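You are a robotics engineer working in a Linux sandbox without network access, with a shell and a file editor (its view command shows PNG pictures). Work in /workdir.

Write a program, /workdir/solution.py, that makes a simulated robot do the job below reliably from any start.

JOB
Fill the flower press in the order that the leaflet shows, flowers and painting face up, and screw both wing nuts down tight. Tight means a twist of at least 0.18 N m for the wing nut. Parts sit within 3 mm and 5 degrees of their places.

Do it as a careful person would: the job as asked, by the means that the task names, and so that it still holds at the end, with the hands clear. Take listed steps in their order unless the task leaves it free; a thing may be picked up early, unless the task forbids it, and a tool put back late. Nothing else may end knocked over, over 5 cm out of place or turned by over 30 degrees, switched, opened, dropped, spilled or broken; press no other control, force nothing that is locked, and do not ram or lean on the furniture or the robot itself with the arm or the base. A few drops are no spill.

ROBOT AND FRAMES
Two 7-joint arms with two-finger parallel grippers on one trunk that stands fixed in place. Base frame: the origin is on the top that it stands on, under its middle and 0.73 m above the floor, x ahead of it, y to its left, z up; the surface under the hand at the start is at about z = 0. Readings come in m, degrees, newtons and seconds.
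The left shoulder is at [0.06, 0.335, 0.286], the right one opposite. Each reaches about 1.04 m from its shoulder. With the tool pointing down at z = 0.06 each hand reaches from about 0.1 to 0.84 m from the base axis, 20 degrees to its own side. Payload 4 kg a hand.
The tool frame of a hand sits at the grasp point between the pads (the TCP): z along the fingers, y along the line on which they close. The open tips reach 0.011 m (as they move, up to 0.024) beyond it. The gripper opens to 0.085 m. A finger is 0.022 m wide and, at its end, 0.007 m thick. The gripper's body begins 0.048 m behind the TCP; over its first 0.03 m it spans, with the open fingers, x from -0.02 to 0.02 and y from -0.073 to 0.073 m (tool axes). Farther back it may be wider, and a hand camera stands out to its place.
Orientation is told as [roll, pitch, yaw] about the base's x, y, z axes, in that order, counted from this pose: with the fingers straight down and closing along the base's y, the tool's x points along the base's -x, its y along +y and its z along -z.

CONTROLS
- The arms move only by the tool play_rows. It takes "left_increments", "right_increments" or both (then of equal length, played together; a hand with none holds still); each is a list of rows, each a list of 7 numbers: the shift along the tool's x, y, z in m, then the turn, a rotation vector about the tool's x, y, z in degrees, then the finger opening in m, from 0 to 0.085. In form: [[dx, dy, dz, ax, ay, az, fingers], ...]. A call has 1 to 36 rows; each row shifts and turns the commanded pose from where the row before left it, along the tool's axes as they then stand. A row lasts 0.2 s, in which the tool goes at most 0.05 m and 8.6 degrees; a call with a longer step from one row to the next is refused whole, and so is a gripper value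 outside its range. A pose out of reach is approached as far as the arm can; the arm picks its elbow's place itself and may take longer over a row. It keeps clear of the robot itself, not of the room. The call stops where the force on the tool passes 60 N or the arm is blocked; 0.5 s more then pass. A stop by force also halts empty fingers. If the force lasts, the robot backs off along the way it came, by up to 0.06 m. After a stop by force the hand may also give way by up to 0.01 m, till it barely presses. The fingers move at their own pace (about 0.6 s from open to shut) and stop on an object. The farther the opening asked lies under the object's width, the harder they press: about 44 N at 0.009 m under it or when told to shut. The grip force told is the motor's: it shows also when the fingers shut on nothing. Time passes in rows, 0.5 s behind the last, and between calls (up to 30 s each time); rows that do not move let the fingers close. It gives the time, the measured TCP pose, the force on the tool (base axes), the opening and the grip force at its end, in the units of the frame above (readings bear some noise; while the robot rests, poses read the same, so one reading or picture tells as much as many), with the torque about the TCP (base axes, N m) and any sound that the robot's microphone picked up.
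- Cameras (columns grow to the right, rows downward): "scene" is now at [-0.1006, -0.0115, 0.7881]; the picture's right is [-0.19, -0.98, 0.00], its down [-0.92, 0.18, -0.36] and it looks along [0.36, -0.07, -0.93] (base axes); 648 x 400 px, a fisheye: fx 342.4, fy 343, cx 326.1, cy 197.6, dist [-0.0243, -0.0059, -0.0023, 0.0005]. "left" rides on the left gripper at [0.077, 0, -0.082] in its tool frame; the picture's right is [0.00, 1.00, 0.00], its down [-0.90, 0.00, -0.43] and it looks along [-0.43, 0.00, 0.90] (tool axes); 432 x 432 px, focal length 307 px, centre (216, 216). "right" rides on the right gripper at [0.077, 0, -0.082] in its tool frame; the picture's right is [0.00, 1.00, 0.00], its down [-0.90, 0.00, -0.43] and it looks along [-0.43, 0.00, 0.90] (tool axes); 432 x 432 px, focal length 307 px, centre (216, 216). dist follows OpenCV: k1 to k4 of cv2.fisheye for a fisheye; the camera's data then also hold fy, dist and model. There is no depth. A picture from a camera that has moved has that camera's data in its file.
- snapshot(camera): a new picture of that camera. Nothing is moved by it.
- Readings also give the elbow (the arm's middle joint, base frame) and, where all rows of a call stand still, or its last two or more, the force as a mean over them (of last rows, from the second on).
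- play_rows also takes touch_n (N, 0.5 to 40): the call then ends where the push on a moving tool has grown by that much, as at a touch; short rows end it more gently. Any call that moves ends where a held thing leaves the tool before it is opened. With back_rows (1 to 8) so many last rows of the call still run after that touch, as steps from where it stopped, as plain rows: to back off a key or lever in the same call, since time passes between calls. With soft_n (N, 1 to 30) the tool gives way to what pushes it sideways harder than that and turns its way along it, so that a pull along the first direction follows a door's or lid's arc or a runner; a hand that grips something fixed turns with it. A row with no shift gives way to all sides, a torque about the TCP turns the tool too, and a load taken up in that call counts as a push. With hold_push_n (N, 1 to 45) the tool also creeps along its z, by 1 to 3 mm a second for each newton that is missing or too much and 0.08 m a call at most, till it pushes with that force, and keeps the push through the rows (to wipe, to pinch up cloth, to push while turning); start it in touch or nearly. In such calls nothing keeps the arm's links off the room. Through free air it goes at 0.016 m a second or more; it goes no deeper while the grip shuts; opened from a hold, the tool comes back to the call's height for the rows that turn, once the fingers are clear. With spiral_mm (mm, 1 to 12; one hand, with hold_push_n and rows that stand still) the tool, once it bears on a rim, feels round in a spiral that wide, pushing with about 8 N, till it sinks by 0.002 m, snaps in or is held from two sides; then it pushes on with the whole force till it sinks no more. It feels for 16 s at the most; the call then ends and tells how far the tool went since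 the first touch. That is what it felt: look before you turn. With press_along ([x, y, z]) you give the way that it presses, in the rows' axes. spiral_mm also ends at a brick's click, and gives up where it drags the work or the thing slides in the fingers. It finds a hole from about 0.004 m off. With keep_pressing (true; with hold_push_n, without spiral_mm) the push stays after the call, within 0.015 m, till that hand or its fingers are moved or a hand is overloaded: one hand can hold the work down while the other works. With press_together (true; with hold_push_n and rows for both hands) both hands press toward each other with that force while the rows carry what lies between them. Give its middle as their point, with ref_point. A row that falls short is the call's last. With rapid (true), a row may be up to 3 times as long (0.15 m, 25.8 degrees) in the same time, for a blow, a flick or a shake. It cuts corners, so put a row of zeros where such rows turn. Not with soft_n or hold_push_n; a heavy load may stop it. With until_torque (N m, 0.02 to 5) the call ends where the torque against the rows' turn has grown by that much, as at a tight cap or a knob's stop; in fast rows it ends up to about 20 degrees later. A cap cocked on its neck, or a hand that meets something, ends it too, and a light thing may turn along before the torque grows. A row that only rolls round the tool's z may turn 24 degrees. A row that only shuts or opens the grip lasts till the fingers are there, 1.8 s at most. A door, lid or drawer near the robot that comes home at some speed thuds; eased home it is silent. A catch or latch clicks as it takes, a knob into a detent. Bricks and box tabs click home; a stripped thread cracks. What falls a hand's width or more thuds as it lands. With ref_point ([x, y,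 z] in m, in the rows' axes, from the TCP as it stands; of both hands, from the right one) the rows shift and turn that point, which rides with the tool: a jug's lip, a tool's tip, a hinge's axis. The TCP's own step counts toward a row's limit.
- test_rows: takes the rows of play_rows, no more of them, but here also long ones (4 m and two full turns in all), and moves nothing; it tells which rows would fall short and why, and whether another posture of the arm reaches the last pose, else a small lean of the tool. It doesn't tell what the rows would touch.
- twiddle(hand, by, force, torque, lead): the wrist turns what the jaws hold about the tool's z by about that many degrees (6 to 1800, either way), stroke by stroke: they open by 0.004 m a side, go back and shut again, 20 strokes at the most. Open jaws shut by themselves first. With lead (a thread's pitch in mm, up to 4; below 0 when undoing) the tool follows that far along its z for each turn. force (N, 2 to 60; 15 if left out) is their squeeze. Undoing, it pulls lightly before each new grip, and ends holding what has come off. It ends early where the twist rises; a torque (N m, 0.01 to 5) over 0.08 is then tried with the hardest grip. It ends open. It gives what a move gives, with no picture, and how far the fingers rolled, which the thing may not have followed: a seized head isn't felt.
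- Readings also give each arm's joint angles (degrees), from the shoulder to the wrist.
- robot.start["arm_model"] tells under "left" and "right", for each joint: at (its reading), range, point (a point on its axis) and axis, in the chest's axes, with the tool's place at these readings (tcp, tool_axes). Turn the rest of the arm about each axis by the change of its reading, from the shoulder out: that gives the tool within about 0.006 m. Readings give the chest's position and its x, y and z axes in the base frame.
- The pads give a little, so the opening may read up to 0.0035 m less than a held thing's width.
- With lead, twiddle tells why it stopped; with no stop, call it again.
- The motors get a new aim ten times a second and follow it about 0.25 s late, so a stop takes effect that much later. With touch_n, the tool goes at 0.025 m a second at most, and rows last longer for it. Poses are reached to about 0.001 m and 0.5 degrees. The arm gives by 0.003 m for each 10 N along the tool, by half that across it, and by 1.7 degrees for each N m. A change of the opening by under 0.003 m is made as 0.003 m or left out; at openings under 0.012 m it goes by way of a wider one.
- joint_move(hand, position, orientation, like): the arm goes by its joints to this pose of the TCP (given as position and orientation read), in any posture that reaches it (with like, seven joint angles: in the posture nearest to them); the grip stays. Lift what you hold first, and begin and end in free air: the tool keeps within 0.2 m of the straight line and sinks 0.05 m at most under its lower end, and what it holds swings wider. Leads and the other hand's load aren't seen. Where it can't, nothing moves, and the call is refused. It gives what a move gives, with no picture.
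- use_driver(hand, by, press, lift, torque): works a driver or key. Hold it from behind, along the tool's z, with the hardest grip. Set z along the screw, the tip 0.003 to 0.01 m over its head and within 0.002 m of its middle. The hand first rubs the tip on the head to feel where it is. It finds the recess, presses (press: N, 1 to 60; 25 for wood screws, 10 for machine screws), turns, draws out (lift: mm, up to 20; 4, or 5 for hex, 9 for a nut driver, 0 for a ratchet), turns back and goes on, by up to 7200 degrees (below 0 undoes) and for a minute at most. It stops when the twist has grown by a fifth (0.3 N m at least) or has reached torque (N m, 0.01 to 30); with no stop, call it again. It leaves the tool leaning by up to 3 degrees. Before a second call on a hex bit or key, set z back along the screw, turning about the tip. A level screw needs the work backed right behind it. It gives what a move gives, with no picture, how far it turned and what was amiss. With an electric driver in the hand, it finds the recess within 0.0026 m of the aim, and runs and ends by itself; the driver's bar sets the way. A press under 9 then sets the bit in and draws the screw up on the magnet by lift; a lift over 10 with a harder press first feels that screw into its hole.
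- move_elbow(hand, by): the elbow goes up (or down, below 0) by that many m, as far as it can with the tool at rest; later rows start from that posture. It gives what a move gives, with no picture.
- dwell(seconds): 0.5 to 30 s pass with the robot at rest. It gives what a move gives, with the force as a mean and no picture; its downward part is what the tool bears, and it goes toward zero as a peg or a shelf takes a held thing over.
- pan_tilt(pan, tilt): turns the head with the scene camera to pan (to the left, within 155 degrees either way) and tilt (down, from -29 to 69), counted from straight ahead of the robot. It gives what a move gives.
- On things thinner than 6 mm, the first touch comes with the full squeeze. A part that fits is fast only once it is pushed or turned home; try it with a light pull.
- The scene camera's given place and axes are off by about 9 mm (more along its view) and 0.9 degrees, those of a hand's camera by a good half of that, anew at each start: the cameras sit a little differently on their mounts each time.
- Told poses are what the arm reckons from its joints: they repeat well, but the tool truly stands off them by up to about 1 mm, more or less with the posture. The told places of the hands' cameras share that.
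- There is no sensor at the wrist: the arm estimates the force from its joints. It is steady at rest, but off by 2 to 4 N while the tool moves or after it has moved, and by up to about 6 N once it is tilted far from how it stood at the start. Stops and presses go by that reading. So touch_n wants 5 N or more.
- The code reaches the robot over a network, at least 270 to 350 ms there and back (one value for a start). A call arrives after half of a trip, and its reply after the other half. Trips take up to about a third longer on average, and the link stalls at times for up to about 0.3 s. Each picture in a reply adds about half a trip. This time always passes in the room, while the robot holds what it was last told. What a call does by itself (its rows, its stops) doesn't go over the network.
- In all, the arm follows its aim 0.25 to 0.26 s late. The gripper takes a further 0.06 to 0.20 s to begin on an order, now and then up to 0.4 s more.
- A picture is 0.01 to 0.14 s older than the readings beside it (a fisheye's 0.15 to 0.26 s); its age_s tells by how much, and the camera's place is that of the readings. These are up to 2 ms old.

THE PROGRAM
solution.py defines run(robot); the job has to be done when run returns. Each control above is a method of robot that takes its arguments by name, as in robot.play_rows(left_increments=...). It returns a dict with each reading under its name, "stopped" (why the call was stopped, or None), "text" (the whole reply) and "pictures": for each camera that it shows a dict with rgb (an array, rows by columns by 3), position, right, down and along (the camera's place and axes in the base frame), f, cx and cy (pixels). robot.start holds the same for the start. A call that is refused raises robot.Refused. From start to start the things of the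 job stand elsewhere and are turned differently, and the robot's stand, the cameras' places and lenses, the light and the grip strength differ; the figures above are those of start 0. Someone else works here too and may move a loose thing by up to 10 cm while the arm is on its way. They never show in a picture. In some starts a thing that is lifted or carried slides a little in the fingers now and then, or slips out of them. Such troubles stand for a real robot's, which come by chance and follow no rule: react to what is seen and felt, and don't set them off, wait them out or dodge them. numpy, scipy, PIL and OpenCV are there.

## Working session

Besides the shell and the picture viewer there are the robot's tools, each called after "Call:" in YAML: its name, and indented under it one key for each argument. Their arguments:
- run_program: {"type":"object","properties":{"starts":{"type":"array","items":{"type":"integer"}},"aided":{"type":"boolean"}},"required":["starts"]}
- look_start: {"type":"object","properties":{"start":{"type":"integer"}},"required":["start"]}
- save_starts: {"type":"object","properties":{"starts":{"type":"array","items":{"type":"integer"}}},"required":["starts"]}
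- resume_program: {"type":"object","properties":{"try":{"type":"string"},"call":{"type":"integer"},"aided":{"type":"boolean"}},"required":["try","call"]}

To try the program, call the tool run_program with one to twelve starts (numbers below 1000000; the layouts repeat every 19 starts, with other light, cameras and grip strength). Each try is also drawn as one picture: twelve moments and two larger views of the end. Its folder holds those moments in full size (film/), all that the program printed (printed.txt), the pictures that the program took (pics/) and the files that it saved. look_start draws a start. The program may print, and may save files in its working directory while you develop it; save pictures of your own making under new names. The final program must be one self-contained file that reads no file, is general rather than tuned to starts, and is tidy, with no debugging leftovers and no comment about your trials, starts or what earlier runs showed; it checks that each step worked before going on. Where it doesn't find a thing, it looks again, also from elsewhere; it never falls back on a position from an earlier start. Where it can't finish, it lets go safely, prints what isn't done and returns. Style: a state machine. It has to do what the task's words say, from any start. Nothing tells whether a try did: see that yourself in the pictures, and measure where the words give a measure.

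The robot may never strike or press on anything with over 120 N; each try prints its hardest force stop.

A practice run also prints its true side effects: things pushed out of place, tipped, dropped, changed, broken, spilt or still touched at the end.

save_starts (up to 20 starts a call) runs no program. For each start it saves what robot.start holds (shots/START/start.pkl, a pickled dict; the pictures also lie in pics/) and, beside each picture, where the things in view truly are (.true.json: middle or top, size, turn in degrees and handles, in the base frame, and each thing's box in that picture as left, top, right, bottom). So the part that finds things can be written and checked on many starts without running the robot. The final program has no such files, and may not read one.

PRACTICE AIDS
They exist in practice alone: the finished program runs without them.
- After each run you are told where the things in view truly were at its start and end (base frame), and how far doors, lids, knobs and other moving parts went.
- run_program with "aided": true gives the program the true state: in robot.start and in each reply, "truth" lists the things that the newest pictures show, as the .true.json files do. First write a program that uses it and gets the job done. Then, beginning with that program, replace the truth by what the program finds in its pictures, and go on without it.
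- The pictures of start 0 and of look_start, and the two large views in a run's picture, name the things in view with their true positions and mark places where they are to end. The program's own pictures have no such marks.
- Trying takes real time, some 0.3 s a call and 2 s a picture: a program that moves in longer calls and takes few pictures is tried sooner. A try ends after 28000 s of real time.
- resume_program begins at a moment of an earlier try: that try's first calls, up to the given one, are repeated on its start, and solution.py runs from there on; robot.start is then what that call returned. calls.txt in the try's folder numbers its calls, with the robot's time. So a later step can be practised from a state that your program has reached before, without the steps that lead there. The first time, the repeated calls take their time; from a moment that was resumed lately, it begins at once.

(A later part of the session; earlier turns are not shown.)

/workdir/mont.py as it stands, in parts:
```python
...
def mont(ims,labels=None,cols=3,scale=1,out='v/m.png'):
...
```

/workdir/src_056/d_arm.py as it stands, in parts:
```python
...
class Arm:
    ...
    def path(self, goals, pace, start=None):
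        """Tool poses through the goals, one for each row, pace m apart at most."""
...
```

Call:
run_program:
  starts: [152,154,156,157,158,160,162,163,164,166,167,169]

```text
start 152: the program ran to its end; ended at 1593 s after 804 calls; force stops 0; side effects: none; picture: runs/057_start152/film.png
truly, at the start (base frame, m): flower press base middle [0.294, -0.053, 0.034], turned 75.0 degrees; daisy blotter middle [0.222, 0.18, 0.018], turned -10.0 degrees; corrugated pad middle [0.246, -0.199, 0.018], turned -5.0 degrees; fern blotter middle [0.249, 0.337, 0.018], turned -10.0 degrees; corrugated pad middle [0.239, -0.279, 0.018], turned -5.0 degrees; pansy blotter middle [0.208, 0.101, 0.018], turned -10.0 degrees; corrugated pad middle [0.232, -0.358, 0.018], turned -5.0 degrees; poppy blotter middle [0.235, 0.258, 0.018], turned -10.0 degrees; corrugated pad middle [0.225, -0.438, 0.018], turned -5.0 degrees; painted top board middle [0.425, -0.031, 0.006], turned 93.0 degrees; steel washer middle [0.377, 0.096, 0.022], turned 107.0 degrees; steel washer middle [0.362, -0.328, 0.022], turned 124.0 degrees; wing nut middle [0.359, 0.153, 0.03], turned 107.0 degrees; wing nut middle [0.395, -0.378, 0.03], turned 124.0 degrees; leaflet middle [0.62, -0.113, 0.133], turned -88.0 degrees; peg block middle [0.368, 0.125, 0.013], turned -73.0 degrees
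truly, at the end (base frame, m): flower press base middle [0.294, -0.052, 0.034], turned 74.0 degrees; corrugated pad middle [0.294, -0.053, 0.021], turned -106.0 degrees; painted top board middle [0.293, -0.052, 0.049], turned 75.0 degrees; steel washer middle [0.311, 0.007, 0.056], turned 36.0 degrees; steel washer middle [0.277, -0.112, 0.056], turned 113.0 degrees; wing nut middle [0.31, 0.007, 0.065], turned 146.0 degrees; wing nut middle [0.277, -0.112, 0.065], turned -107.0 degrees; rim ring middle [0.363, -0.675, 0.007], turned -90.0 degrees; picture card middle [0.348, -0.82, 0.055], turned -90.0 degrees; picture card middle [0.398, -0.82, 0.055], turned -90.0 degrees; teal painting smock middle [0.499, 0.783, 0.024], its own corners (two of the hem, then the upper outer ends) [[0.512, 0.879, 0.005], [0.587, 0.697, 0.003], [0.523, 0.74, 0.008], [0.444, 0.778, 0.003]], the middle of its top edge [0.564, 0.807, 0.001], 20% lying open; spindle knob middle [0.263, -0.84, 0.012], turned 90.0 degrees; picture card middle [0.348, -0.9, 0.055], turned -90.0 degrees; card rack middle [0.373, -0.86, 0.015], turned -90.0 degrees; picture card middle [0.398, -0.9, 0.055], turned -90.0 degrees; peg block middle [0.38, -0.352, 0.013], turned -56.0 degrees
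The press is filled and both wing nuts are tight.

start 154: the program ran to its end; ended at 1587 s after 827 calls; force stops 0; side effects: none; picture: runs/057_start154/film.png
truly, at the start (base frame, m): flower press base middle [0.313, 0.17, 0.034], turned -27.0 degrees; daisy blotter middle [0.274, 0.482, 0.018], turned -15.0 degrees; corrugated pad middle [0.217, 0.055, 0.018], turned -2.0 degrees; fern blotter middle [0.316, 0.636, 0.018], turned -15.0 degrees; corrugated pad middle [0.214, -0.025, 0.018], turned -2.0 degrees; pansy blotter middle [0.254, 0.404, 0.018], turned -15.0 degrees; corrugated pad middle [0.212, -0.105, 0.018], turned -2.0 degrees; poppy blotter middle [0.295, 0.559, 0.018], turned -15.0 degrees; corrugated pad middle [0.209, -0.185, 0.018], turned -2.0 degrees; painted top board middle [0.464, 0.263, 0.006], turned 81.0 degrees; steel washer middle [0.429, 0.43, 0.022], turned 99.0 degrees; steel washer middle [0.483, 0.075, 0.022], turned 74.0 degrees; wing nut middle [0.42, 0.489, 0.03], turned 99.0 degrees; wing nut middle [0.466, 0.017, 0.03], turned 74.0 degrees; peg block middle [0.425, 0.46, 0.013], turned -81.0 degrees; peg block middle [0.474, 0.046, 0.013], turned -106.0 degrees
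truly, at the end (base frame, m): flower press base middle [0.312, 0.171, 0.034], turned -30.0 degrees; corrugated pad middle [0.311, 0.17, 0.021], turned -31.0 degrees; painted top board middle [0.311, 0.172, 0.049], turned -30.0 degrees; steel washer middle [0.365, 0.14, 0.056], turned 64.0 degrees; wing nut middle [0.365, 0.14, 0.065], turned -172.0 degrees; picture card middle [0.348, -0.6, 0.055], turned -90.0 degrees; picture card middle [0.398, -0.6, 0.055], turned -90.0 degrees; picture card middle [0.348, -0.52, 0.055], turned -90.0 degrees; picture card middle [0.398, -0.52, 0.055], turned -90.0 degrees; card rack middle [0.373, -0.56, 0.015], turned -90.0 degrees; spindle knob middle [0.263, -0.54, 0.012], turned 90.0 degrees; drying rest middle [0.285, 0.52, 0.008], turned -105.0 degrees; zoetrope foot middle [0.313, -0.75, 0.041], turned -90.0 degrees; peg block middle [0.425, 0.46, 0.013], turned -81.0 degrees; picture card middle [0.348, -0.9, 0.055], turned -90.0 degrees; rim ring middle [0.363, -0.375, 0.007], turned -90.0 degrees
thread: the corrugated pad has met a bolt's tip
thread: the corrugated pad has met a bolt's tip
The press is filled and both wing nuts are tight.

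start 156: the program ran to its end; ended at 1590 s after 821 calls; force stops 0; side effects: none; picture: runs/057_start156/film.png
truly, at the start (base frame, m): flower press base middle [0.238, 0.146, 0.034], turned 109.0 degrees; daisy blotter middle [0.279, 0.384, 0.018], turned 23.0 degrees; corrugated pad middle [0.332, -0.018, 0.018], turned -18.0 degrees; fern blotter middle [0.217, 0.531, 0.018], turned 23.0 degrees; corrugated pad middle [0.308, -0.094, 0.018], turned -18.0 degrees; pansy blotter middle [0.31, 0.31, 0.018], turned 23.0 degrees; corrugated pad middle [0.283, -0.17, 0.018], turned -18.0 degrees; poppy blotter middle [0.248, 0.458, 0.018], turned 23.0 degrees; corrugated pad middle [0.258, -0.246, 0.018], turned -18.0 degrees; painted top board middle [0.394, 0.094, 0.006], turned 170.0 degrees; steel washer middle [0.438, 0.406, 0.022], turned 116.0 degrees; steel washer middle [0.489, 0.01, 0.022], turned 97.0 degrees; wing nut middle [0.412, 0.46, 0.03], turned 116.0 degrees; wing nut middle [0.497, -0.05, 0.03], turned 97.0 degrees; peg block middle [0.493, -0.02, 0.013], turned -83.0 degrees; drying rest middle [0.295, -0.132, 0.008], turned -108.0 degrees
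truly, at the end (base frame, m): flower press base middle [0.239, 0.145, 0.034], turned 108.0 degrees; daisy blotter middle [0.24, 0.145, 0.017], turned -72.0 degrees; fern blotter middle [0.239, 0.144, 0.024], turned -72.0 degrees; corrugated pad middle [0.238, 0.146, 0.028], turned 108.0 degrees; corrugated pad middle [0.239, 0.145, 0.021], turned -72.0 degrees; painted top board middle [0.239, 0.147, 0.049], turned -71.0 degrees; steel washer middle [0.258, 0.086, 0.056], turned 22.0 degrees; steel washer middle [0.219, 0.204, 0.056], turned 89.0 degrees; wing nut middle [0.258, 0.087, 0.066], turned -165.0 degrees; wing nut middle [0.219, 0.204, 0.066], turned -179.0 degrees; picture card middle [0.348, -0.65, 0.055], turned -90.0 degrees; picture card middle [0.348, -0.57, 0.055], turned -90.0 degrees; picture card middle [0.398, -0.65, 0.055], turned -90.0 degrees; picture card middle [0.398, -0.57, 0.055], turned -90.0 degrees; card rack middle [0.373, -0.61, 0.015], turned -90.0 degrees; spindle knob middle [0.263, -0.59, 0.012], turned 90.0 degrees
The press is filled and both wing nuts are tight.

start 157: the program ran to its end; ended at 1622 s after 826 calls; force stops 0; side effects: none; picture: runs/057_start157/film.png
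truly, at the start (base frame, m): flower press base middle [0.196, 0.06, 0.034], turned 161.0 degrees; daisy blotter middle [0.302, 0.257, 0.018], turned 22.0 degrees; corrugated pad middle [0.315, -0.158, 0.018], turned -5.0 degrees; fern blotter middle [0.243, 0.406, 0.018], turned 22.0 degrees; corrugated pad middle [0.308, -0.238, 0.018], turned -5.0 degrees; pansy blotter middle [0.332, 0.183, 0.018], turned 22.0 degrees; corrugated pad middle [0.302, -0.318, 0.018], turned -5.0 degrees; poppy blotter middle [0.273, 0.332, 0.018], turned 22.0 degrees; corrugated pad middle [0.295, -0.397, 0.018], turned -5.0 degrees; painted top board middle [0.393, -0.009, 0.006], turned -172.0 degrees; steel washer middle [0.472, 0.108, 0.022], turned 87.0 degrees; steel washer middle [0.46, -0.141, 0.022], turned 88.0 degrees; wing nut middle [0.476, 0.168, 0.03], turned 87.0 degrees; wing nut middle [0.457, -0.201, 0.03], turned 88.0 degrees; leaflet middle [0.624, 0.038, 0.133], turned -92.0 degrees; peg block middle [0.458, -0.171, 0.013], turned -92.0 degrees
truly, at the end (base frame, m): flower press base middle [0.196, 0.059, 0.034], turned 160.0 degrees; painted top board middle [0.196, 0.059, 0.049], turned -19.0 degrees; steel washer middle [0.254, 0.039, 0.056], turned 66.0 degrees; steel washer middle [0.137, 0.079, 0.056], turned 111.0 degrees; wing nut middle [0.254, 0.038, 0.065], turned -133.0 degrees; wing nut middle [0.137, 0.08, 0.065], turned -80.0 degrees; picture card middle [0.348, -0.72, 0.055], turned -90.0 degrees; picture card middle [0.398, -0.72, 0.055], turned -90.0 degrees; rim ring middle [0.363, -0.575, 0.007], turned -90.0 degrees; picture card middle [0.348, -0.8, 0.055], turned -90.0 degrees; picture card middle [0.398, -0.8, 0.055], turned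 -90.0 degrees; spindle knob middle [0.263, -0.74, 0.012], turned 90.0 degrees; card rack middle [0.373, -0.76, 0.015], turned -90.0 degrees; teal painting smock middle [0.499, 0.883, 0.024], its own corners (two of the hem, then the upper outer ends) [[0.512, 0.979, 0.005], [0.587, 0.797, 0.003], [0.523, 0.84, 0.008], [0.444, 0.877, 0.003]], the middle of its top edge [0.565, 0.907, 0.001], 20% lying open; drying rest middle [0.288, 0.294, 0.008], turned -68.0 degrees; zoetrope foot middle [0.313, -0.95, 0.041], turned -90.0 degrees
The press is filled and both wing nuts are tight.

start 158: the program ran to its end; ended at 1637 s after 814 calls; force stops 0; side effects: none; picture: runs/057_start158/film.png
truly, at the start (base frame, m): flower press base middle [0.228, -0.224, 0.034], turned -15.0 degrees; daisy blotter middle [0.19, 0.049, 0.018], turned 0.0 degrees; corrugated pad middle [0.303, -0.345, 0.018], turned 4.0 degrees; fern blotter middle [0.189, 0.209, 0.018], turned 0.0 degrees; corrugated pad middle [0.309, -0.425, 0.018], turned 4.0 degrees; pansy blotter middle [0.19, -0.031, 0.018], turned 0.0 degrees; corrugated pad middle [0.314, -0.505, 0.018], turned 4.0 degrees; poppy blotter middle [0.189, 0.129, 0.018], turned 0.0 degrees; corrugated pad middle [0.32, -0.584, 0.018], turned 4.0 degrees; painted top board middle [0.412, -0.105, 0.006], turned 139.0 degrees; steel washer middle [0.47, 0.009, 0.022], turned 89.0 degrees; steel washer middle [0.464, -0.303, 0.022], turned 95.0 degrees; wing nut middle [0.471, 0.069, 0.03], turned 89.0 degrees; wing nut middle [0.469, -0.363, 0.03], turned 95.0 degrees; leaflet middle [0.627, -0.144, 0.133], turned -90.0 degrees; peg block middle [0.466, -0.333, 0.013], turned -85.0 degrees
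truly, at the end (base frame, m): flower press base middle [0.229, -0.225, 0.034], turned -21.0 degrees; daisy blotter middle [0.229, -0.225, 0.017], turned 158.0 degrees; fern blotter middle [0.23, -0.225, 0.024], turned 159.0 degrees; corrugated pad middle [0.229, -0.224, 0.035], turned -21.0 degrees; pansy blotter middle [0.229, -0.224, 0.031], turned 159.0 degrees; corrugated pad middle [0.23, -0.224, 0.028], turned 159.0 degrees; painted top board middle [0.229, -0.224, 0.049], turned 159.0 degrees; steel washer middle [0.286, -0.248, 0.056], turned 128.0 degrees; wing nut middle [0.287, -0.247, 0.065], turned -77.0 degrees; teal painting smock middle [0.499, 0.683, 0.024], its own corners (two of the hem, then the upper outer ends) [[0.512, 0.779, 0.005], [0.587, 0.597, 0.003], [0.523, 0.64, 0.008], [0.444, 0.678, 0.003]], the middle of its top edge [0.564, 0.707, 0.001], 20% lying open; rim ring middle [0.363, -0.775, 0.007], turned -90.0 degrees; drying rest middle [0.312, -0.465, 0.008], turned -86.0 degrees; picture card middle [0.348, -0.92, 0.055], turned -90.0 degrees; picture card middle [0.398, -0.92, 0.055], turned -90.0 degrees; peg block middle [0.466, -0.333, 0.013], turned -85.0 degrees; spindle knob middle [0.263, -0.94, 0.012], turned 90.0 degrees
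The press is filled and both wing nuts are tight.

start 160: the program ran to its end; ended at 1553 s after 783 calls; force stops 0; side effects: none; picture: runs/057_start160/film.png
truly, at the start (base frame, m): flower press base middle [0.279, -0.013, 0.034], turned 10.0 degrees; daisy blotter middle [0.27, 0.2, 0.018], turned 5.0 degrees; corrugated pad middle [0.32, -0.254, 0.018], turned -3.0 degrees; fern blotter middle [0.256, 0.359, 0.018], turned 5.0 degrees; corrugated pad middle [0.315, -0.334, 0.018], turned -3.0 degrees; pansy blotter middle [0.277, 0.12, 0.018], turned 5.0 degrees; corrugated pad middle [0.311, -0.414, 0.018], turned -3.0 degrees; poppy blotter middle [0.263, 0.28, 0.018], turned 5.0 degrees; corrugated pad middle [0.306, -0.494, 0.018], turned -3.0 degrees; painted top board middle [0.435, -0.064, 0.006], turned 97.0 degrees; steel washer middle [0.435, 0.166, 0.022], turned 109.0 degrees; steel washer middle [0.481, -0.262, 0.022], turned 72.0 degrees; wing nut middle [0.416, 0.222, 0.03], turned 109.0 degrees; wing nut middle [0.463, -0.319, 0.03], turned 72.0 degrees; peg block middle [0.426, 0.194, 0.013], turned -71.0 degrees; leaflet middle [0.596, 0.022, 0.133], turned -89.0 degrees
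truly, at the end (base frame, m): flower press base middle [0.279, -0.012, 0.034], turned 5.0 degrees; painted top board middle [0.278, -0.012, 0.049], turned -174.0 degrees; steel washer middle [0.34, -0.006, 0.056], turned 89.0 degrees; steel washer middle [0.217, -0.018, 0.056], turned 136.0 degrees; wing nut middle [0.341, -0.006, 0.065], turned -168.0 degrees; rim ring middle [0.363, -0.675, 0.007], turned -90.0 degrees; picture card middle [0.348, -0.82, 0.055], turned -90.0 degrees; picture card middle [0.398, -0.82, 0.055], turned -90.0 degrees; teal painting smock middle [0.499, 0.783, 0.024], its own corners (two of the hem, then the upper outer ends) [[0.512, 0.879, 0.005], [0.587, 0.697, 0.003], [0.523, 0.74, 0.008], [0.444, 0.777, 0.003]], the middle of its top edge [0.565, 0.807, 0.001], 20% lying open; picture card middle [0.348, -0.9, 0.055], turned -90.0 degrees; card rack middle [0.373, -0.86, 0.015], turned -90.0 degrees; picture card middle [0.398, -0.9, 0.055], turned -90.0 degrees; drying rest middle [0.313, -0.374, 0.008], turned -93.0 degrees; peg block middle [0.471, -0.291, 0.013], turned -107.0 degrees
The press is filled and both wing nuts are tight.

start 162: the program ran to its end; ended at 1675 s after 858 calls; force stops 0; side effects: none; picture: runs/057_start162/film.png
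truly, at the start (base frame, m): flower press base middle [0.178, 0.186, 0.034], turned 152.0 degrees; daisy blotter middle [0.239, 0.457, 0.018], turned -15.0 degrees; corrugated pad middle [0.252, 0.044, 0.018], turned -24.0 degrees; fern blotter middle [0.281, 0.611, 0.018], turned -15.0 degrees; corrugated pad middle [0.219, -0.029, 0.018], turned -24.0 degrees; pansy blotter middle [0.218, 0.38, 0.018], turned -15.0 degrees; corrugated pad middle [0.186, -0.102, 0.018], turned -24.0 degrees; poppy blotter middle [0.26, 0.534, 0.018], turned -15.0 degrees; corrugated pad middle [0.154, -0.175, 0.018], turned -24.0 degrees; painted top board middle [0.393, 0.232, 0.006], turned 22.0 degrees; steel washer middle [0.412, 0.458, 0.022], turned 92.0 degrees; steel washer middle [0.387, 0.022, 0.022], turned 77.0 degrees; wing nut middle [0.409, 0.517, 0.03], turned 92.0 degrees; wing nut middle [0.373, -0.036, 0.03], turned 77.0 degrees; peg block middle [0.38, -0.007, 0.013], turned -103.0 degrees; peg block middle [0.411, 0.487, 0.013], turned -88.0 degrees
truly, at the end (base frame, m): flower press base middle [0.178, 0.186, 0.034], turned 151.0 degrees; daisy blotter middle [0.178, 0.187, 0.017], turned -29.0 degrees; corrugated pad middle [0.178, 0.186, 0.021], turned -29.0 degrees; painted top board middle [0.177, 0.187, 0.049], turned -28.0 degrees; steel washer middle [0.232, 0.156, 0.056], turned 59.0 degrees; wing nut middle [0.232, 0.157, 0.065], turned -176.0 degrees; picture card middle [0.348, -0.6, 0.055], turned -90.0 degrees; picture card middle [0.398, -0.6, 0.055], turned -90.0 degrees; picture card middle [0.348, -0.52, 0.055], turned -90.0 degrees; picture card middle [0.398, -0.52, 0.055], turned -90.0 degrees; card rack middle [0.373, -0.56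, 0.015], turned -90.0 degrees; spindle knob middle [0.263, -0.54, 0.012], turned 90.0 degrees; zoetrope foot middle [0.313, -0.75, 0.041], turned -90.0 degrees; drying rest middle [0.249, 0.496, 0.008], turned -105.0 degrees; peg block middle [0.411, 0.487, 0.013], turned -88.0 degrees; picture card middle [0.348, -0.9, 0.055], turned -90.0 degrees
carry: the fern blotter can't be made out in the fingers
carry: the fern blotter can't be made out in the fingers
The press is filled and both wing nuts are tight.

start 163: the program ran to its end; ended at 1649 s after 866 calls; force stops 0; side effects: none; picture: runs/057_start163/film.png
truly, at the start (base frame, m): flower press base middle [0.312, -0.003, 0.034], turned -15.0 degrees; daisy blotter middle [0.243, 0.208, 0.018], turned -25.0 degrees; corrugated pad middle [0.222, -0.162, 0.018], turned 21.0 degrees; fern blotter middle [0.312, 0.352, 0.018], turned -25.0 degrees; corrugated pad middle [0.251, -0.236, 0.018], turned 21.0 degrees; pansy blotter middle [0.209, 0.135, 0.018], turned -25.0 degrees; corrugated pad middle [0.28, -0.311, 0.018], turned 21.0 degrees; poppy blotter middle [0.278, 0.28, 0.018], turned -25.0 degrees; corrugated pad middle [0.308, -0.386, 0.018], turned 21.0 degrees; painted top board middle [0.467, 0.067, 0.006], turned -81.0 degrees; steel washer middle [0.48, 0.205, 0.022], turned 79.0 degrees; steel washer middle [0.437, -0.231, 0.022], turned 65.0 degrees; wing nut middle [0.491, 0.264, 0.03], turned 79.0 degrees; wing nut middle [0.411, -0.285, 0.03], turned 65.0 degrees; leaflet middle [0.638, 0.078, 0.133], turned -93.0 degrees; peg block middle [0.424, -0.258, 0.013], turned -115.0 degrees
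truly, at the end (base frame, m): flower press base middle [0.306, -0.005, 0.034], turned -22.0 degrees; daisy blotter middle [0.306, -0.005, 0.017], turned 157.0 degrees; painted top board middle [0.306, -0.005, 0.049], turned 159.0 degrees; steel washer middle [0.363, -0.029, 0.056], turned 53.0 degrees; wing nut middle [0.363, -0.028, 0.065], turned 166.0 degrees; picture card middle [0.348, -0.72, 0.055], turned -90.0 degrees; picture card middle [0.398, -0.72, 0.055], turned -90.0 degrees; rim ring middle [0.363, -0.575, 0.007], turned -90.0 degrees; picture card middle [0.348, -0.8, 0.055], turned -90.0 degrees; picture card middle [0.398, -0.8, 0.055], turned -90.0 degrees; spindle knob middle [0.263, -0.74, 0.012], turned 90.0 degrees; card rack middle [0.373, -0.76, 0.015], turned -90.0 degrees; teal painting smock middle [0.499, 0.883, 0.024], its own corners (two of the hem, then the upper outer ends) [[0.512, 0.979, 0.005], [0.587, 0.797, 0.003], [0.523, 0.84, 0.008], [0.444, 0.878, 0.003]], the middle of its top edge [0.564, 0.907, 0.001], 20% lying open; zoetrope foot middle [0.313, -0.95, 0.041], turned -90.0 degrees; drying rest middle [0.265, -0.274, 0.008], turned -69.0 degrees
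carry: the corrugated pad can't be made out in the fingers
thread: the top board has met a bolt's tip
The press is filled and both wing nuts are tight.

start 164: the program ran to its end; ended at 1560 s after 816 calls; force stops 0; side effects: none; picture: runs/057_start164/film.png
truly, at the start (base frame, m): flower press base middle [0.241, -0.015, 0.034], turned 17.0 degrees; daisy blotter middle [0.245, 0.186, 0.018], turned 0.0 degrees; corrugated pad middle [0.315, -0.179, 0.018], turned 1.0 degrees; fern blotter middle [0.244, 0.346, 0.018], turned 0.0 degrees; corrugated pad middle [0.317, -0.259, 0.018], turned 1.0 degrees; pansy blotter middle [0.245, 0.106, 0.018], turned 0.0 degrees; corrugated pad middle [0.318, -0.339, 0.018], turned 1.0 degrees; poppy blotter middle [0.244, 0.266, 0.018], turned 0.0 degrees; corrugated pad middle [0.32, -0.419, 0.018], turned 1.0 degrees; painted top board middle [0.434, -0.058, 0.006], turned 163.0 degrees; steel washer middle [0.374, 0.148, 0.022], turned 80.0 degrees; steel washer middle [0.454, -0.292, 0.022], turned 116.0 degrees; wing nut middle [0.385, 0.207, 0.03], turned 80.0 degrees; wing nut middle [0.48, -0.346, 0.03], turned 116.0 degrees; peg block middle [0.379, 0.178, 0.013], turned -100.0 degrees; leaflet middle [0.638, -0.096, 0.133], turned -89.0 degrees
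truly, at the end (base frame, m): flower press base middle [0.236, -0.008, 0.034], turned 10.0 degrees; corrugated pad middle [0.236, -0.008, 0.035], turned 11.0 degrees; pansy blotter middle [0.236, -0.008, 0.031], turned 10.0 degrees; corrugated pad middle [0.237, -0.008, 0.028], turned -169.0 degrees; corrugated pad middle [0.237, -0.008, 0.021], turned 11.0 degrees; painted top board middle [0.236, -0.007, 0.049], turned 11.0 degrees; steel washer middle [0.297, 0.003, 0.056], turned 54.0 degrees; wing nut middle [0.297, 0.003, 0.065], turned 164.0 degrees; rim ring middle [0.363, -0.675, 0.007], turned -90.0 degrees; picture card middle [0.348, -0.82, 0.055], turned -90.0 degrees; picture card middle [0.398, -0.82, 0.055], turned -90.0 degrees; teal painting smock middle [0.499, 0.783, 0.024], its own corners (two of the hem, then the upper outer ends) [[0.512, 0.879, 0.005], [0.587, 0.697, 0.003], [0.523, 0.74, 0.008], [0.444, 0.777, 0.003]], the middle of its top edge [0.565, 0.807, 0.001], 20% lying open; picture card middle [0.348, -0.9, 0.055], turned -90.0 degrees; card rack middle [0.373, -0.86, 0.015], turned -90.0 degrees; picture card middle [0.398, -0.9, 0.055], turned -90.0 degrees; drying rest middle [0.317, -0.299, 0.008], turned -89.0 degrees
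The press is filled and both wing nuts are tight.

start 166: the program ran to its end; ended at 1697 s after 865 calls; force stops 0; side effects: none; picture: runs/057_start166/film.png
truly, at the start (base frame, m): flower press base middle [0.177, -0.181, 0.034], turned 170.0 degrees; daisy blotter middle [0.203, 0.093, 0.018], turned -22.0 degrees; corrugated pad middle [0.307, -0.349, 0.018], turned -4.0 degrees; fern blotter middle [0.262, 0.241, 0.018], turned -22.0 degrees; corrugated pad middle [0.301, -0.428, 0.018], turned -4.0 degrees; pansy blotter middle [0.173, 0.019, 0.018], turned -22.0 degrees; corrugated pad middle [0.295, -0.508, 0.018], turned -4.0 degrees; poppy blotter middle [0.232, 0.167, 0.018], turned -22.0 degrees; corrugated pad middle [0.289, -0.588, 0.018], turned -4.0 degrees; painted top board middle [0.417, -0.126, 0.006], turned -14.0 degrees; steel washer middle [0.492, 0.02, 0.022], turned 64.0 degrees; steel washer middle [0.446, -0.248, 0.022], turned 91.0 degrees; wing nut middle [0.518, 0.074, 0.03], turned 64.0 degrees; wing nut middle [0.447, -0.308, 0.03], turned 91.0 degrees; peg block middle [0.447, -0.278, 0.013], turned -89.0 degrees; leaflet middle [0.641, -0.278, 0.133], turned -91.0 degrees
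truly, at the end (base frame, m): flower press base middle [0.177, -0.182, 0.034], turned 159.0 degrees; fern blotter middle [0.178, -0.182, 0.024], turned 159.0 degrees; corrugated pad middle [0.178, -0.182, 0.035], turned -21.0 degrees; corrugated pad middle [0.179, -0.181, 0.028], turned -21.0 degrees; corrugated pad middle [0.178, -0.182, 0.021], turned 159.0 degrees; painted top board middle [0.178, -0.182, 0.049], turned 160.0 degrees; steel washer middle [0.235, -0.204, 0.056], turned 76.0 degrees; wing nut middle [0.235, -0.204, 0.065], turned 139.0 degrees; teal painting smock middle [0.499, 0.683, 0.024], its own corners (two of the hem, then the upper outer ends) [[0.512, 0.779, 0.005], [0.587, 0.597, 0.003], [0.523, 0.64, 0.008], [0.444, 0.678, 0.003]], the middle of its top edge [0.564, 0.707, 0.001], 20% lying open; rim ring middle [0.363, -0.775, 0.007], turned -90.0 degrees; drying rest middle [0.298, -0.468, 0.008], turned -94.0 degrees; picture card middle [0.348, -0.92, 0.055], turned -90.0 degrees; picture card middle [0.398, -0.92, 0.055], turned -90.0 degrees; spindle knob middle [0.263, -0.94, 0.012], turned 90.0 degrees; card rack middle [0.373, -0.96, 0.015], turned -90.0 degrees; picture card middle [0.348, -1.0, 0.055], turned -90.0 degrees
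thread: the corrugated pad has met a bolt's tip
thread: the corrugated pad has met a bolt's tip
thread: the corrugated pad has met a bolt's tip
The press is filled and both wing nuts are tight.

start 167: the program ran to its end; ended at 1667 s after 874 calls; force stops 0; side effects: none; picture: runs/057_start167/film.png
truly, at the start (base frame, m): flower press base middle [0.23, 0.019, 0.034], turned 139.0 degrees; daisy blotter middle [0.234, 0.273, 0.018], turned 16.0 degrees; corrugated pad middle [0.215, -0.165, 0.018], turned 17.0 degrees; fern blotter middle [0.191, 0.427, 0.018], turned 16.0 degrees; corrugated pad middle [0.238, -0.241, 0.018], turned 17.0 degrees; pansy blotter middle [0.255, 0.196, 0.018], turned 16.0 degrees; corrugated pad middle [0.262, -0.318, 0.018], turned 17.0 degrees; poppy blotter middle [0.212, 0.35, 0.018], turned 16.0 degrees; corrugated pad middle [0.285, -0.394, 0.018], turned 17.0 degrees; painted top board middle [0.427, 0.006, 0.006], turned -121.0 degrees; steel washer middle [0.384, 0.163, 0.022], turned 91.0 degrees; steel washer middle [0.437, -0.224, 0.022], turned 88.0 degrees; wing nut middle [0.383, 0.223, 0.03], turned 91.0 degrees; wing nut middle [0.435, -0.284, 0.03], turned 88.0 degrees; leaflet middle [0.633, -0.014, 0.133], turned -91.0 degrees; peg block middle [0.436, -0.254, 0.013], turned -92.0 degrees
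truly, at the end (base frame, m): flower press base middle [0.229, 0.02, 0.034], turned 138.0 degrees; painted top board middle [0.23, 0.019, 0.049], turned -41.0 degrees; wing nut middle [0.276, -0.021, 0.065], turned -92.0 degrees; picture card middle [0.348, -0.72, 0.055], turned -90.0 degrees; picture card middle [0.398, -0.72, 0.055], turned -90.0 degrees; rim ring middle [0.363, -0.575, 0.007], turned -90.0 degrees; picture card middle [0.348, -0.8, 0.055], turned -90.0 degrees; spindle knob middle [0.263, -0.74, 0.012], turned 90.0 degrees; picture card middle [0.398, -0.8, 0.055], turned -90.0 degrees; card rack middle [0.373, -0.76, 0.015], turned -90.0 degrees; teal painting smock middle [0.499, 0.883, 0.024], its own corners (two of the hem, then the upper outer ends) [[0.512, 0.979, 0.005], [0.587, 0.797, 0.003], [0.523, 0.84, 0.008], [0.444, 0.878, 0.003]], the middle of its top edge [0.564, 0.907, 0.001], 20% lying open; drying rest middle [0.223, 0.312, 0.008], turned -74.0 degrees; zoetrope foot middle [0.313, -0.95, 0.041], turned -90.0 degrees; drying rest middle [0.25, -0.28, 0.008], turned -73.0 degrees
carry: the corrugated pad can't be made out in the fingers
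carry: the corrugated pad can't be made out in the fingers
carry: the corrugated pad can't be made out in the fingers
set_nut: the nut doesn't go onto the bolt
carry_ring: the part has slipped out of the fingers
The press is filled and both wing nuts are tight.

start 169: the program ran to its end; ended at 1530 s after 786 calls; force stops 0; side effects: none; picture: runs/057_start169/film.png
truly, at the start (base frame, m): flower press base middle [0.301, 0.05, 0.034], turned -76.0 degrees; daisy blotter middle [0.281, 0.296, 0.018], turned -22.0 degrees; corrugated pad middle [0.332, -0.105, 0.018], turned 0.0 degrees; fern blotter middle [0.342, 0.444, 0.018], turned -22.0 degrees; corrugated pad middle [0.333, -0.185, 0.018], turned 0.0 degrees; pansy blotter middle [0.25, 0.222, 0.018], turned -22.0 degrees; corrugated pad middle [0.333, -0.265, 0.018], turned 0.0 degrees; poppy blotter middle [0.311, 0.37, 0.018], turned -22.0 degrees; corrugated pad middle [0.334, -0.345, 0.018], turned 0.0 degrees; painted top board middle [0.133, -0.194, 0.006], turned 90.0 degrees; steel washer middle [0.446, 0.247, 0.022], turned 87.0 degrees; steel washer middle [0.449, -0.143, 0.022], turned 94.0 degrees; wing nut middle [0.449, 0.307, 0.03], turned 87.0 degrees; wing nut middle [0.454, -0.203, 0.03], turned 94.0 degrees; leaflet middle [0.615, 0.017, 0.133], turned -90.0 degrees; peg block middle [0.448, 0.277, 0.013], turned -93.0 degrees
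truly, at the end (base frame, m): flower press base middle [0.295, 0.055, 0.034], turned -85.0 degrees; daisy blotter middle [0.295, 0.055, 0.017], turned -85.0 degrees; painted top board middle [0.296, 0.056, 0.049], turned -84.0 degrees; steel washer middle [0.301, -0.007, 0.056], turned 59.0 degrees; wing nut middle [0.301, -0.007, 0.065], turned 165.0 degrees; picture card middle [0.348, -0.72, 0.055], turned -90.0 degrees; picture card middle [0.398, -0.72, 0.055], turned -90.0 degrees; rim ring middle [0.363, -0.575, 0.007], turned -90.0 degrees; picture card middle [0.348, -0.8, 0.055], turned -90.0 degrees; picture card middle [0.398, -0.8, 0.055], turned -90.0 degrees; spindle knob middle [0.263, -0.74, 0.012], turned 90.0 degrees; card rack middle [0.373, -0.76, 0.015], turned -90.0 degrees; drying rest middle [0.296, 0.333, 0.008], turned -112.0 degrees; teal painting smock middle [0.499, 0.883, 0.024], its own corners (two of the hem, then the upper outer ends) [[0.512, 0.979, 0.005], [0.587, 0.797, 0.003], [0.523, 0.84, 0.008], [0.444, 0.878, 0.003]], the middle of its top edge [0.564, 0.907, 0.001], 20% lying open; zoetrope foot middle [0.313, -0.95, 0.041], turned -90.0 degrees; peg block middle [0.448, 0.276, 0.013], turned -93.0 degrees
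The press is filled and both wing nuts are tight.
```

```bash
cd /workdir && ls runs/057_start167 runs/057_start167/film && cat pn.py pm.py mont.py | head -50
```

```text
runs/057_start167:
calls.txt
film
film.png
pics
printed.txt
solution.py

runs/057_start167/film:
00_0s.png
01_34s.png
02_119s.png
03_169s.png
04_268s.png
05_376s.png
06_582s.png
07_805s.png
08_991s.png
09_1160s.png
10_1433s.png
11_1667s.png
import sys,glob,os,cv2,numpy as np
from mont import mont
ims=[];labs=[]
for a in sys.argv[3:]:
    d,ns=a.split(':')
    for n in ns.split(','):
        f=glob.glob(f'runs/{d}/pics/{int(n):03d}_*.png')[0]; ims.append(cv2.imread(f)[...,::-1]); labs.append(d[4:]+' '+os.path.basename(f)[:-4])
mont(ims,labs,int(sys.argv[1]),float(sys.argv[2]))
import sys,glob,os,cv2,numpy as np
from mont import mont
d=sys.argv[1]; fs=sorted(glob.glob(f'runs/{d}/pics/*.png'),key=lambda f:int(os.path.basename(f).split('_')[0]))
sel=eval('np.r_['+sys.argv[2]+']')
mont([cv2.imread(fs[i])[...,::-1] for i in sel],['%d %s'%(i%len(fs),os.path.basename(fs[i])[:-4]) for i in sel],int(sys.argv[3]),float(sys.argv[4]))
import sys,pickle,numpy as np,cv2
def mont(ims,labels=None,cols=3,scale=1,out='v/m.png'):
    ims=[cv2.resize(np.ascontiguousarray(i),None,fx=scale,fy=scale,interpolation=cv2.INTER_CUBIC) for i in ims]
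    H=max(i.shape[0] for i in ims);W=max(i.shape[1] for i in ims)
    rows=(len(ims)+cols-1)//cols
    M=np.zeros((H*rows,W*cols,3),np.uint8)
    for k,i in enumerate(ims):
        if i.ndim==2: i=np.dstack([i]*3)
        y,x=(k//cols)*H,(k%cols)*W
        M[y:y+i.shape[0],x:x+i.shape[1]]=i
        if labels: cv2.putText(M,str(labels[k]),(x+4,y+14),0,.5,(255,255,0),1)
    cv2.imwrite(out,M[...,::-1])
```

View /workdir/runs/057_start167/film.png

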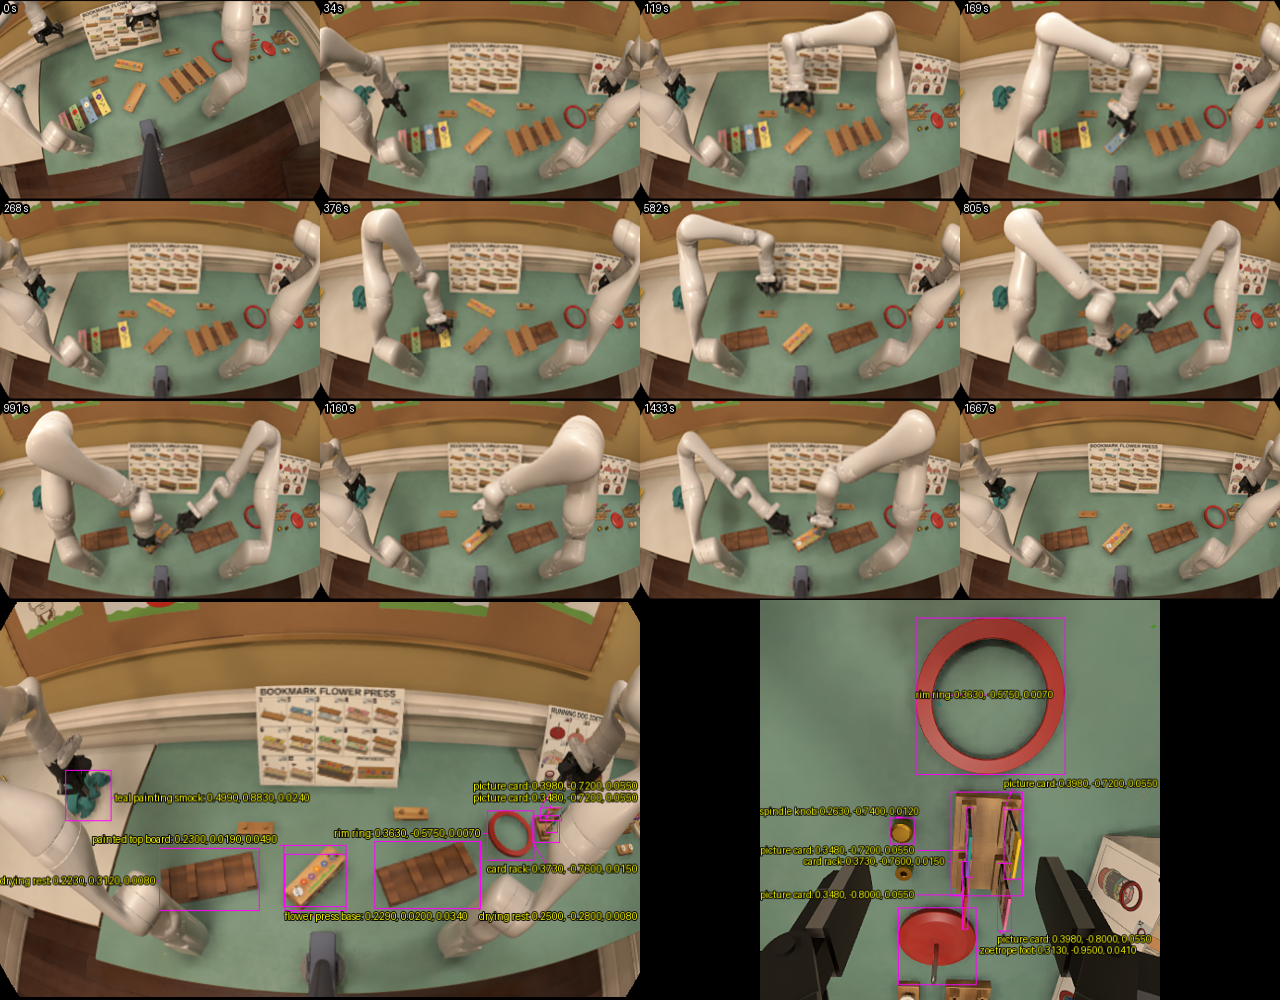

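```bash
cd /workdir && for d in runs/057_start*; do echo $d $(ls $d/pics/*.png | sort -t/ -k4 -n | tail -6 | xargs -n1 basename); done; tail -12 runs/057_start167/calls.txt | cut -c1-200; grep -n "def check_all\|def verify\|def final\|def inspect" src/f_job.py; tail -75 src/f_job.py
```

```text
runs/057_start152 836_left.png 838_left.png 844_left.png 847_left.png 853_right.png 860_right.png
runs/057_start154 832_right.png 834_right.png 856_right.png 858_right.png 878_right.png 880_right.png
runs/057_start156 855_right.png 857_right.png 865_right.png 868_right.png 871_right.png 878_right.png
runs/057_start157 860_right.png 862_right.png 868_right.png 871_right.png 877_left.png 884_left.png
runs/057_start158 826_right.png 828_right.png 850_right.png 852_right.png 865_right.png 867_right.png
runs/057_start160 793_right.png 795_right.png 813_right.png 815_right.png 834_right.png 836_right.png
runs/057_start162 892_right.png 894_right.png 900_right.png 903_right.png 907_right.png 914_right.png
runs/057_start163 884_right.png 886_right.png 905_right.png 907_right.png 918_right.png 920_right.png
runs/057_start164 836_right.png 838_right.png 856_right.png 858_right.png 868_right.png 870_right.png
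runs/057_start166 885_right.png 887_right.png 904_right.png 906_right.png 918_right.png 920_right.png
runs/057_start167 911_right.png 913_right.png 919_right.png 922_right.png 925_right.png 932_right.png
runs/057_start169 802_right.png 804_right.png 822_right.png 824_right.png 837_right.png 839_right.png
863 1643.1 s test_rows
864 1646.0 s play_rows
865 1646.3 s snapshot
866 1648.1 s play_rows
867 1651.3 s play_rows
868 1653.2 s play_rows
869 1656.6 s play_rows
870 1658.0 s play_rows
871 1659.8 s play_rows
872 1660.2 s snapshot
873 1661.4 s play_rows
874 1666.9 s play_rows
592:    def inspect_nut(self):
            self.turning.way_out = ()
            arm.play(arm.path(way, 0.035))
            arm.park()

    # -- troubles

    def recover(self):
        """Brings the hands up into free air and chooses how to go on."""
        if isinstance(self.trouble, Lost):
            arm = self.turning.arm if self.turning else self.grip.arm
            self.lost_at = at_height(arm.aim @ inverse(self.grip.hold), 0.02)[:3, 3]
        self.withdraw_stop()
        for arm in self.arms:
            if not arm.parked:
                arm.holding = arm.holding and arm.grips()
                if not arm.holding:
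                    arm.set_fingers(max(arm.opening, arm.reading("grip_width") + 0.012))
                arm.rise(0.15)
        if self.troubles >= TRIES_PER_STEP or not isinstance(self.trouble, (PressMoved, Lost)):
            return self.go_on
        return self.survey_press

    def survey_press(self):
        """Finds the press anew, and sees whether a lost part lies in its place after all."""
        top, lost = (self.layers or [BASE])[-1], isinstance(self.trouble, Lost)
        tops = [(top, self.stack)]
        if lost and self.kind not in RINGS:
            tops.append((self.kind, self.stack + self.kind.size[2]))
        for aside in ROUND_ABOUT[:1] if lost else ROUND_ABOUT:
            arm = self.look_at(self.press[:3, 3] + [*aside, self.stack], 0.22 if lost else 0.3)
            frames = [spot_press(arm.view, *each, self.bare[NUT], self.blinds()) for each in tops if arm]
            frames = [frame for frame in frames if frame is not None]
            if frames:
                self.press = same_way(frames[0], self.press)
                break
        if lost and arm and self.kind is not NUT and lies_on_press(arm.view, self.kind, self.placed(), self.press):
            return self.note_placed
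        return self.go_on

    def go_on(self):
        giving_up = self.troubles >= TRIES_PER_STEP
        if any(arm.holding for arm in self.arms):
            self.use(self.grip.arm)
            if giving_up or (self.kind not in RINGS and self.troubles == 3):
                return self.put_back
            return self.carry_ring if self.kind in RINGS else self.carry
        if giving_up:
            return self.finish
        if self.press is None:
            return self.calibrate_cameras if self.steps else self.read_leaflet
        if self.turning and self.turning.tight:
            return self.leave_nut
        self.turning = None
        return self.check_room

    def put_back(self):
        """Lays the held part down where it was found."""
        arm = self.grip.arm
        options = [levelled(self.origin) @ turn(yaw) @ self.grip.hold for yaw in (0, 180)]
        goal = min(options, key=arm.strain)
        if np.isfinite(arm.strain(goal)):
            arm.travel(raised(goal, 0.03), CARRY_HEIGHT + 0.03)
        arm.feel(at_height(arm.aim, (shift(z=self.kind.size[2]) @ self.grip.hold)[2, 3]))
        self.lost_at = (arm.aim @ inverse(self.grip.hold))[:3, 3]
        arm.set_fingers(self.kind.size[1] + 0.014)
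        arm.go(raised(arm.aim, 0.1))
        return self.go_on

    def finish(self):
        for arm in self.arms:
            arm.park()


def run(robot):
    Job(robot).run()
```

```bash
cd /workdir && python3 - <<'E'
import glob,cv2,os
from mont import mont
ims=[];labs=[]
for d in sorted(glob.glob('runs/057_start*')):
    fs=sorted(glob.glob(d+'/pics/*.png'),key=lambda f:int(os.path.basename(f).split('_')[0]))
    ims.append(cv2.imread(fs[-1])[...,::-1]); labs.append(d[-3:]+' '+os.path.basename(fs[-1]))
mont(ims,labs,4,0.9,'v/m.png')
import numpy as np
ims=[];labs=[]
for d in sorted(glob.glob('runs/057_start*')):
    f=sorted(glob.glob(d+'/film/*.png'))[-1]
    im=cv2.imread(f)[...,::-1]; ims.append(im[120:370,170:480]); labs.append(d[-3:])
mont(ims,labs,4,1.5,'v/m2.png')
E
grep -n "snapshot" runs/057_start167/calls.txt | awk '$2>1030 && $2<1260' | head -50; ls runs/057_start167/pics/*.png | xargs -n1 basename | awk -F_ '$1>590 && $1<720' | tr '\n' ' '
```

```text
553:553 1039.3 s snapshot
555:555 1046.0 s snapshot
572:572 1074.1 s snapshot
574:574 1080.8 s snapshot
591:591 1108.3 s snapshot
593:593 1114.1 s snapshot
599:599 1127.4 s snapshot
604:604 1139.8 s snapshot
607:607 1144.4 s snapshot
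612:612 1151.9 s snapshot
614:614 1154.4 s snapshot
616:616 1157.2 s snapshot
618:618 1159.6 s snapshot
620:620 1161.6 s snapshot
628:628 1170.7 s snapshot
631:631 1173.8 s snapshot
634:634 1180.1 s snapshot
637:637 1188.0 s snapshot
640:640 1193.8 s snapshot
643:643 1200.0 s snapshot
646:646 1203.5 s snapshot
649:649 1209.6 s snapshot
653:653 1219.2 s snapshot
655:655 1225.9 s snapshot
669:669 1254.0 s snapshot
604_left.png 607_left.png 624_left.png 626_left.png 644_left.png 646_left.png 652_left.png 657_right.png 660_right.png 665_right.png 667_right.png 669_right.png 671_right.png 674_right.png 682_right.png 685_right.png 688_right.png 691_right.png 694_right.png 697_right.png 700_right.png 703_right.png 707_right.png 710_right.png 
```

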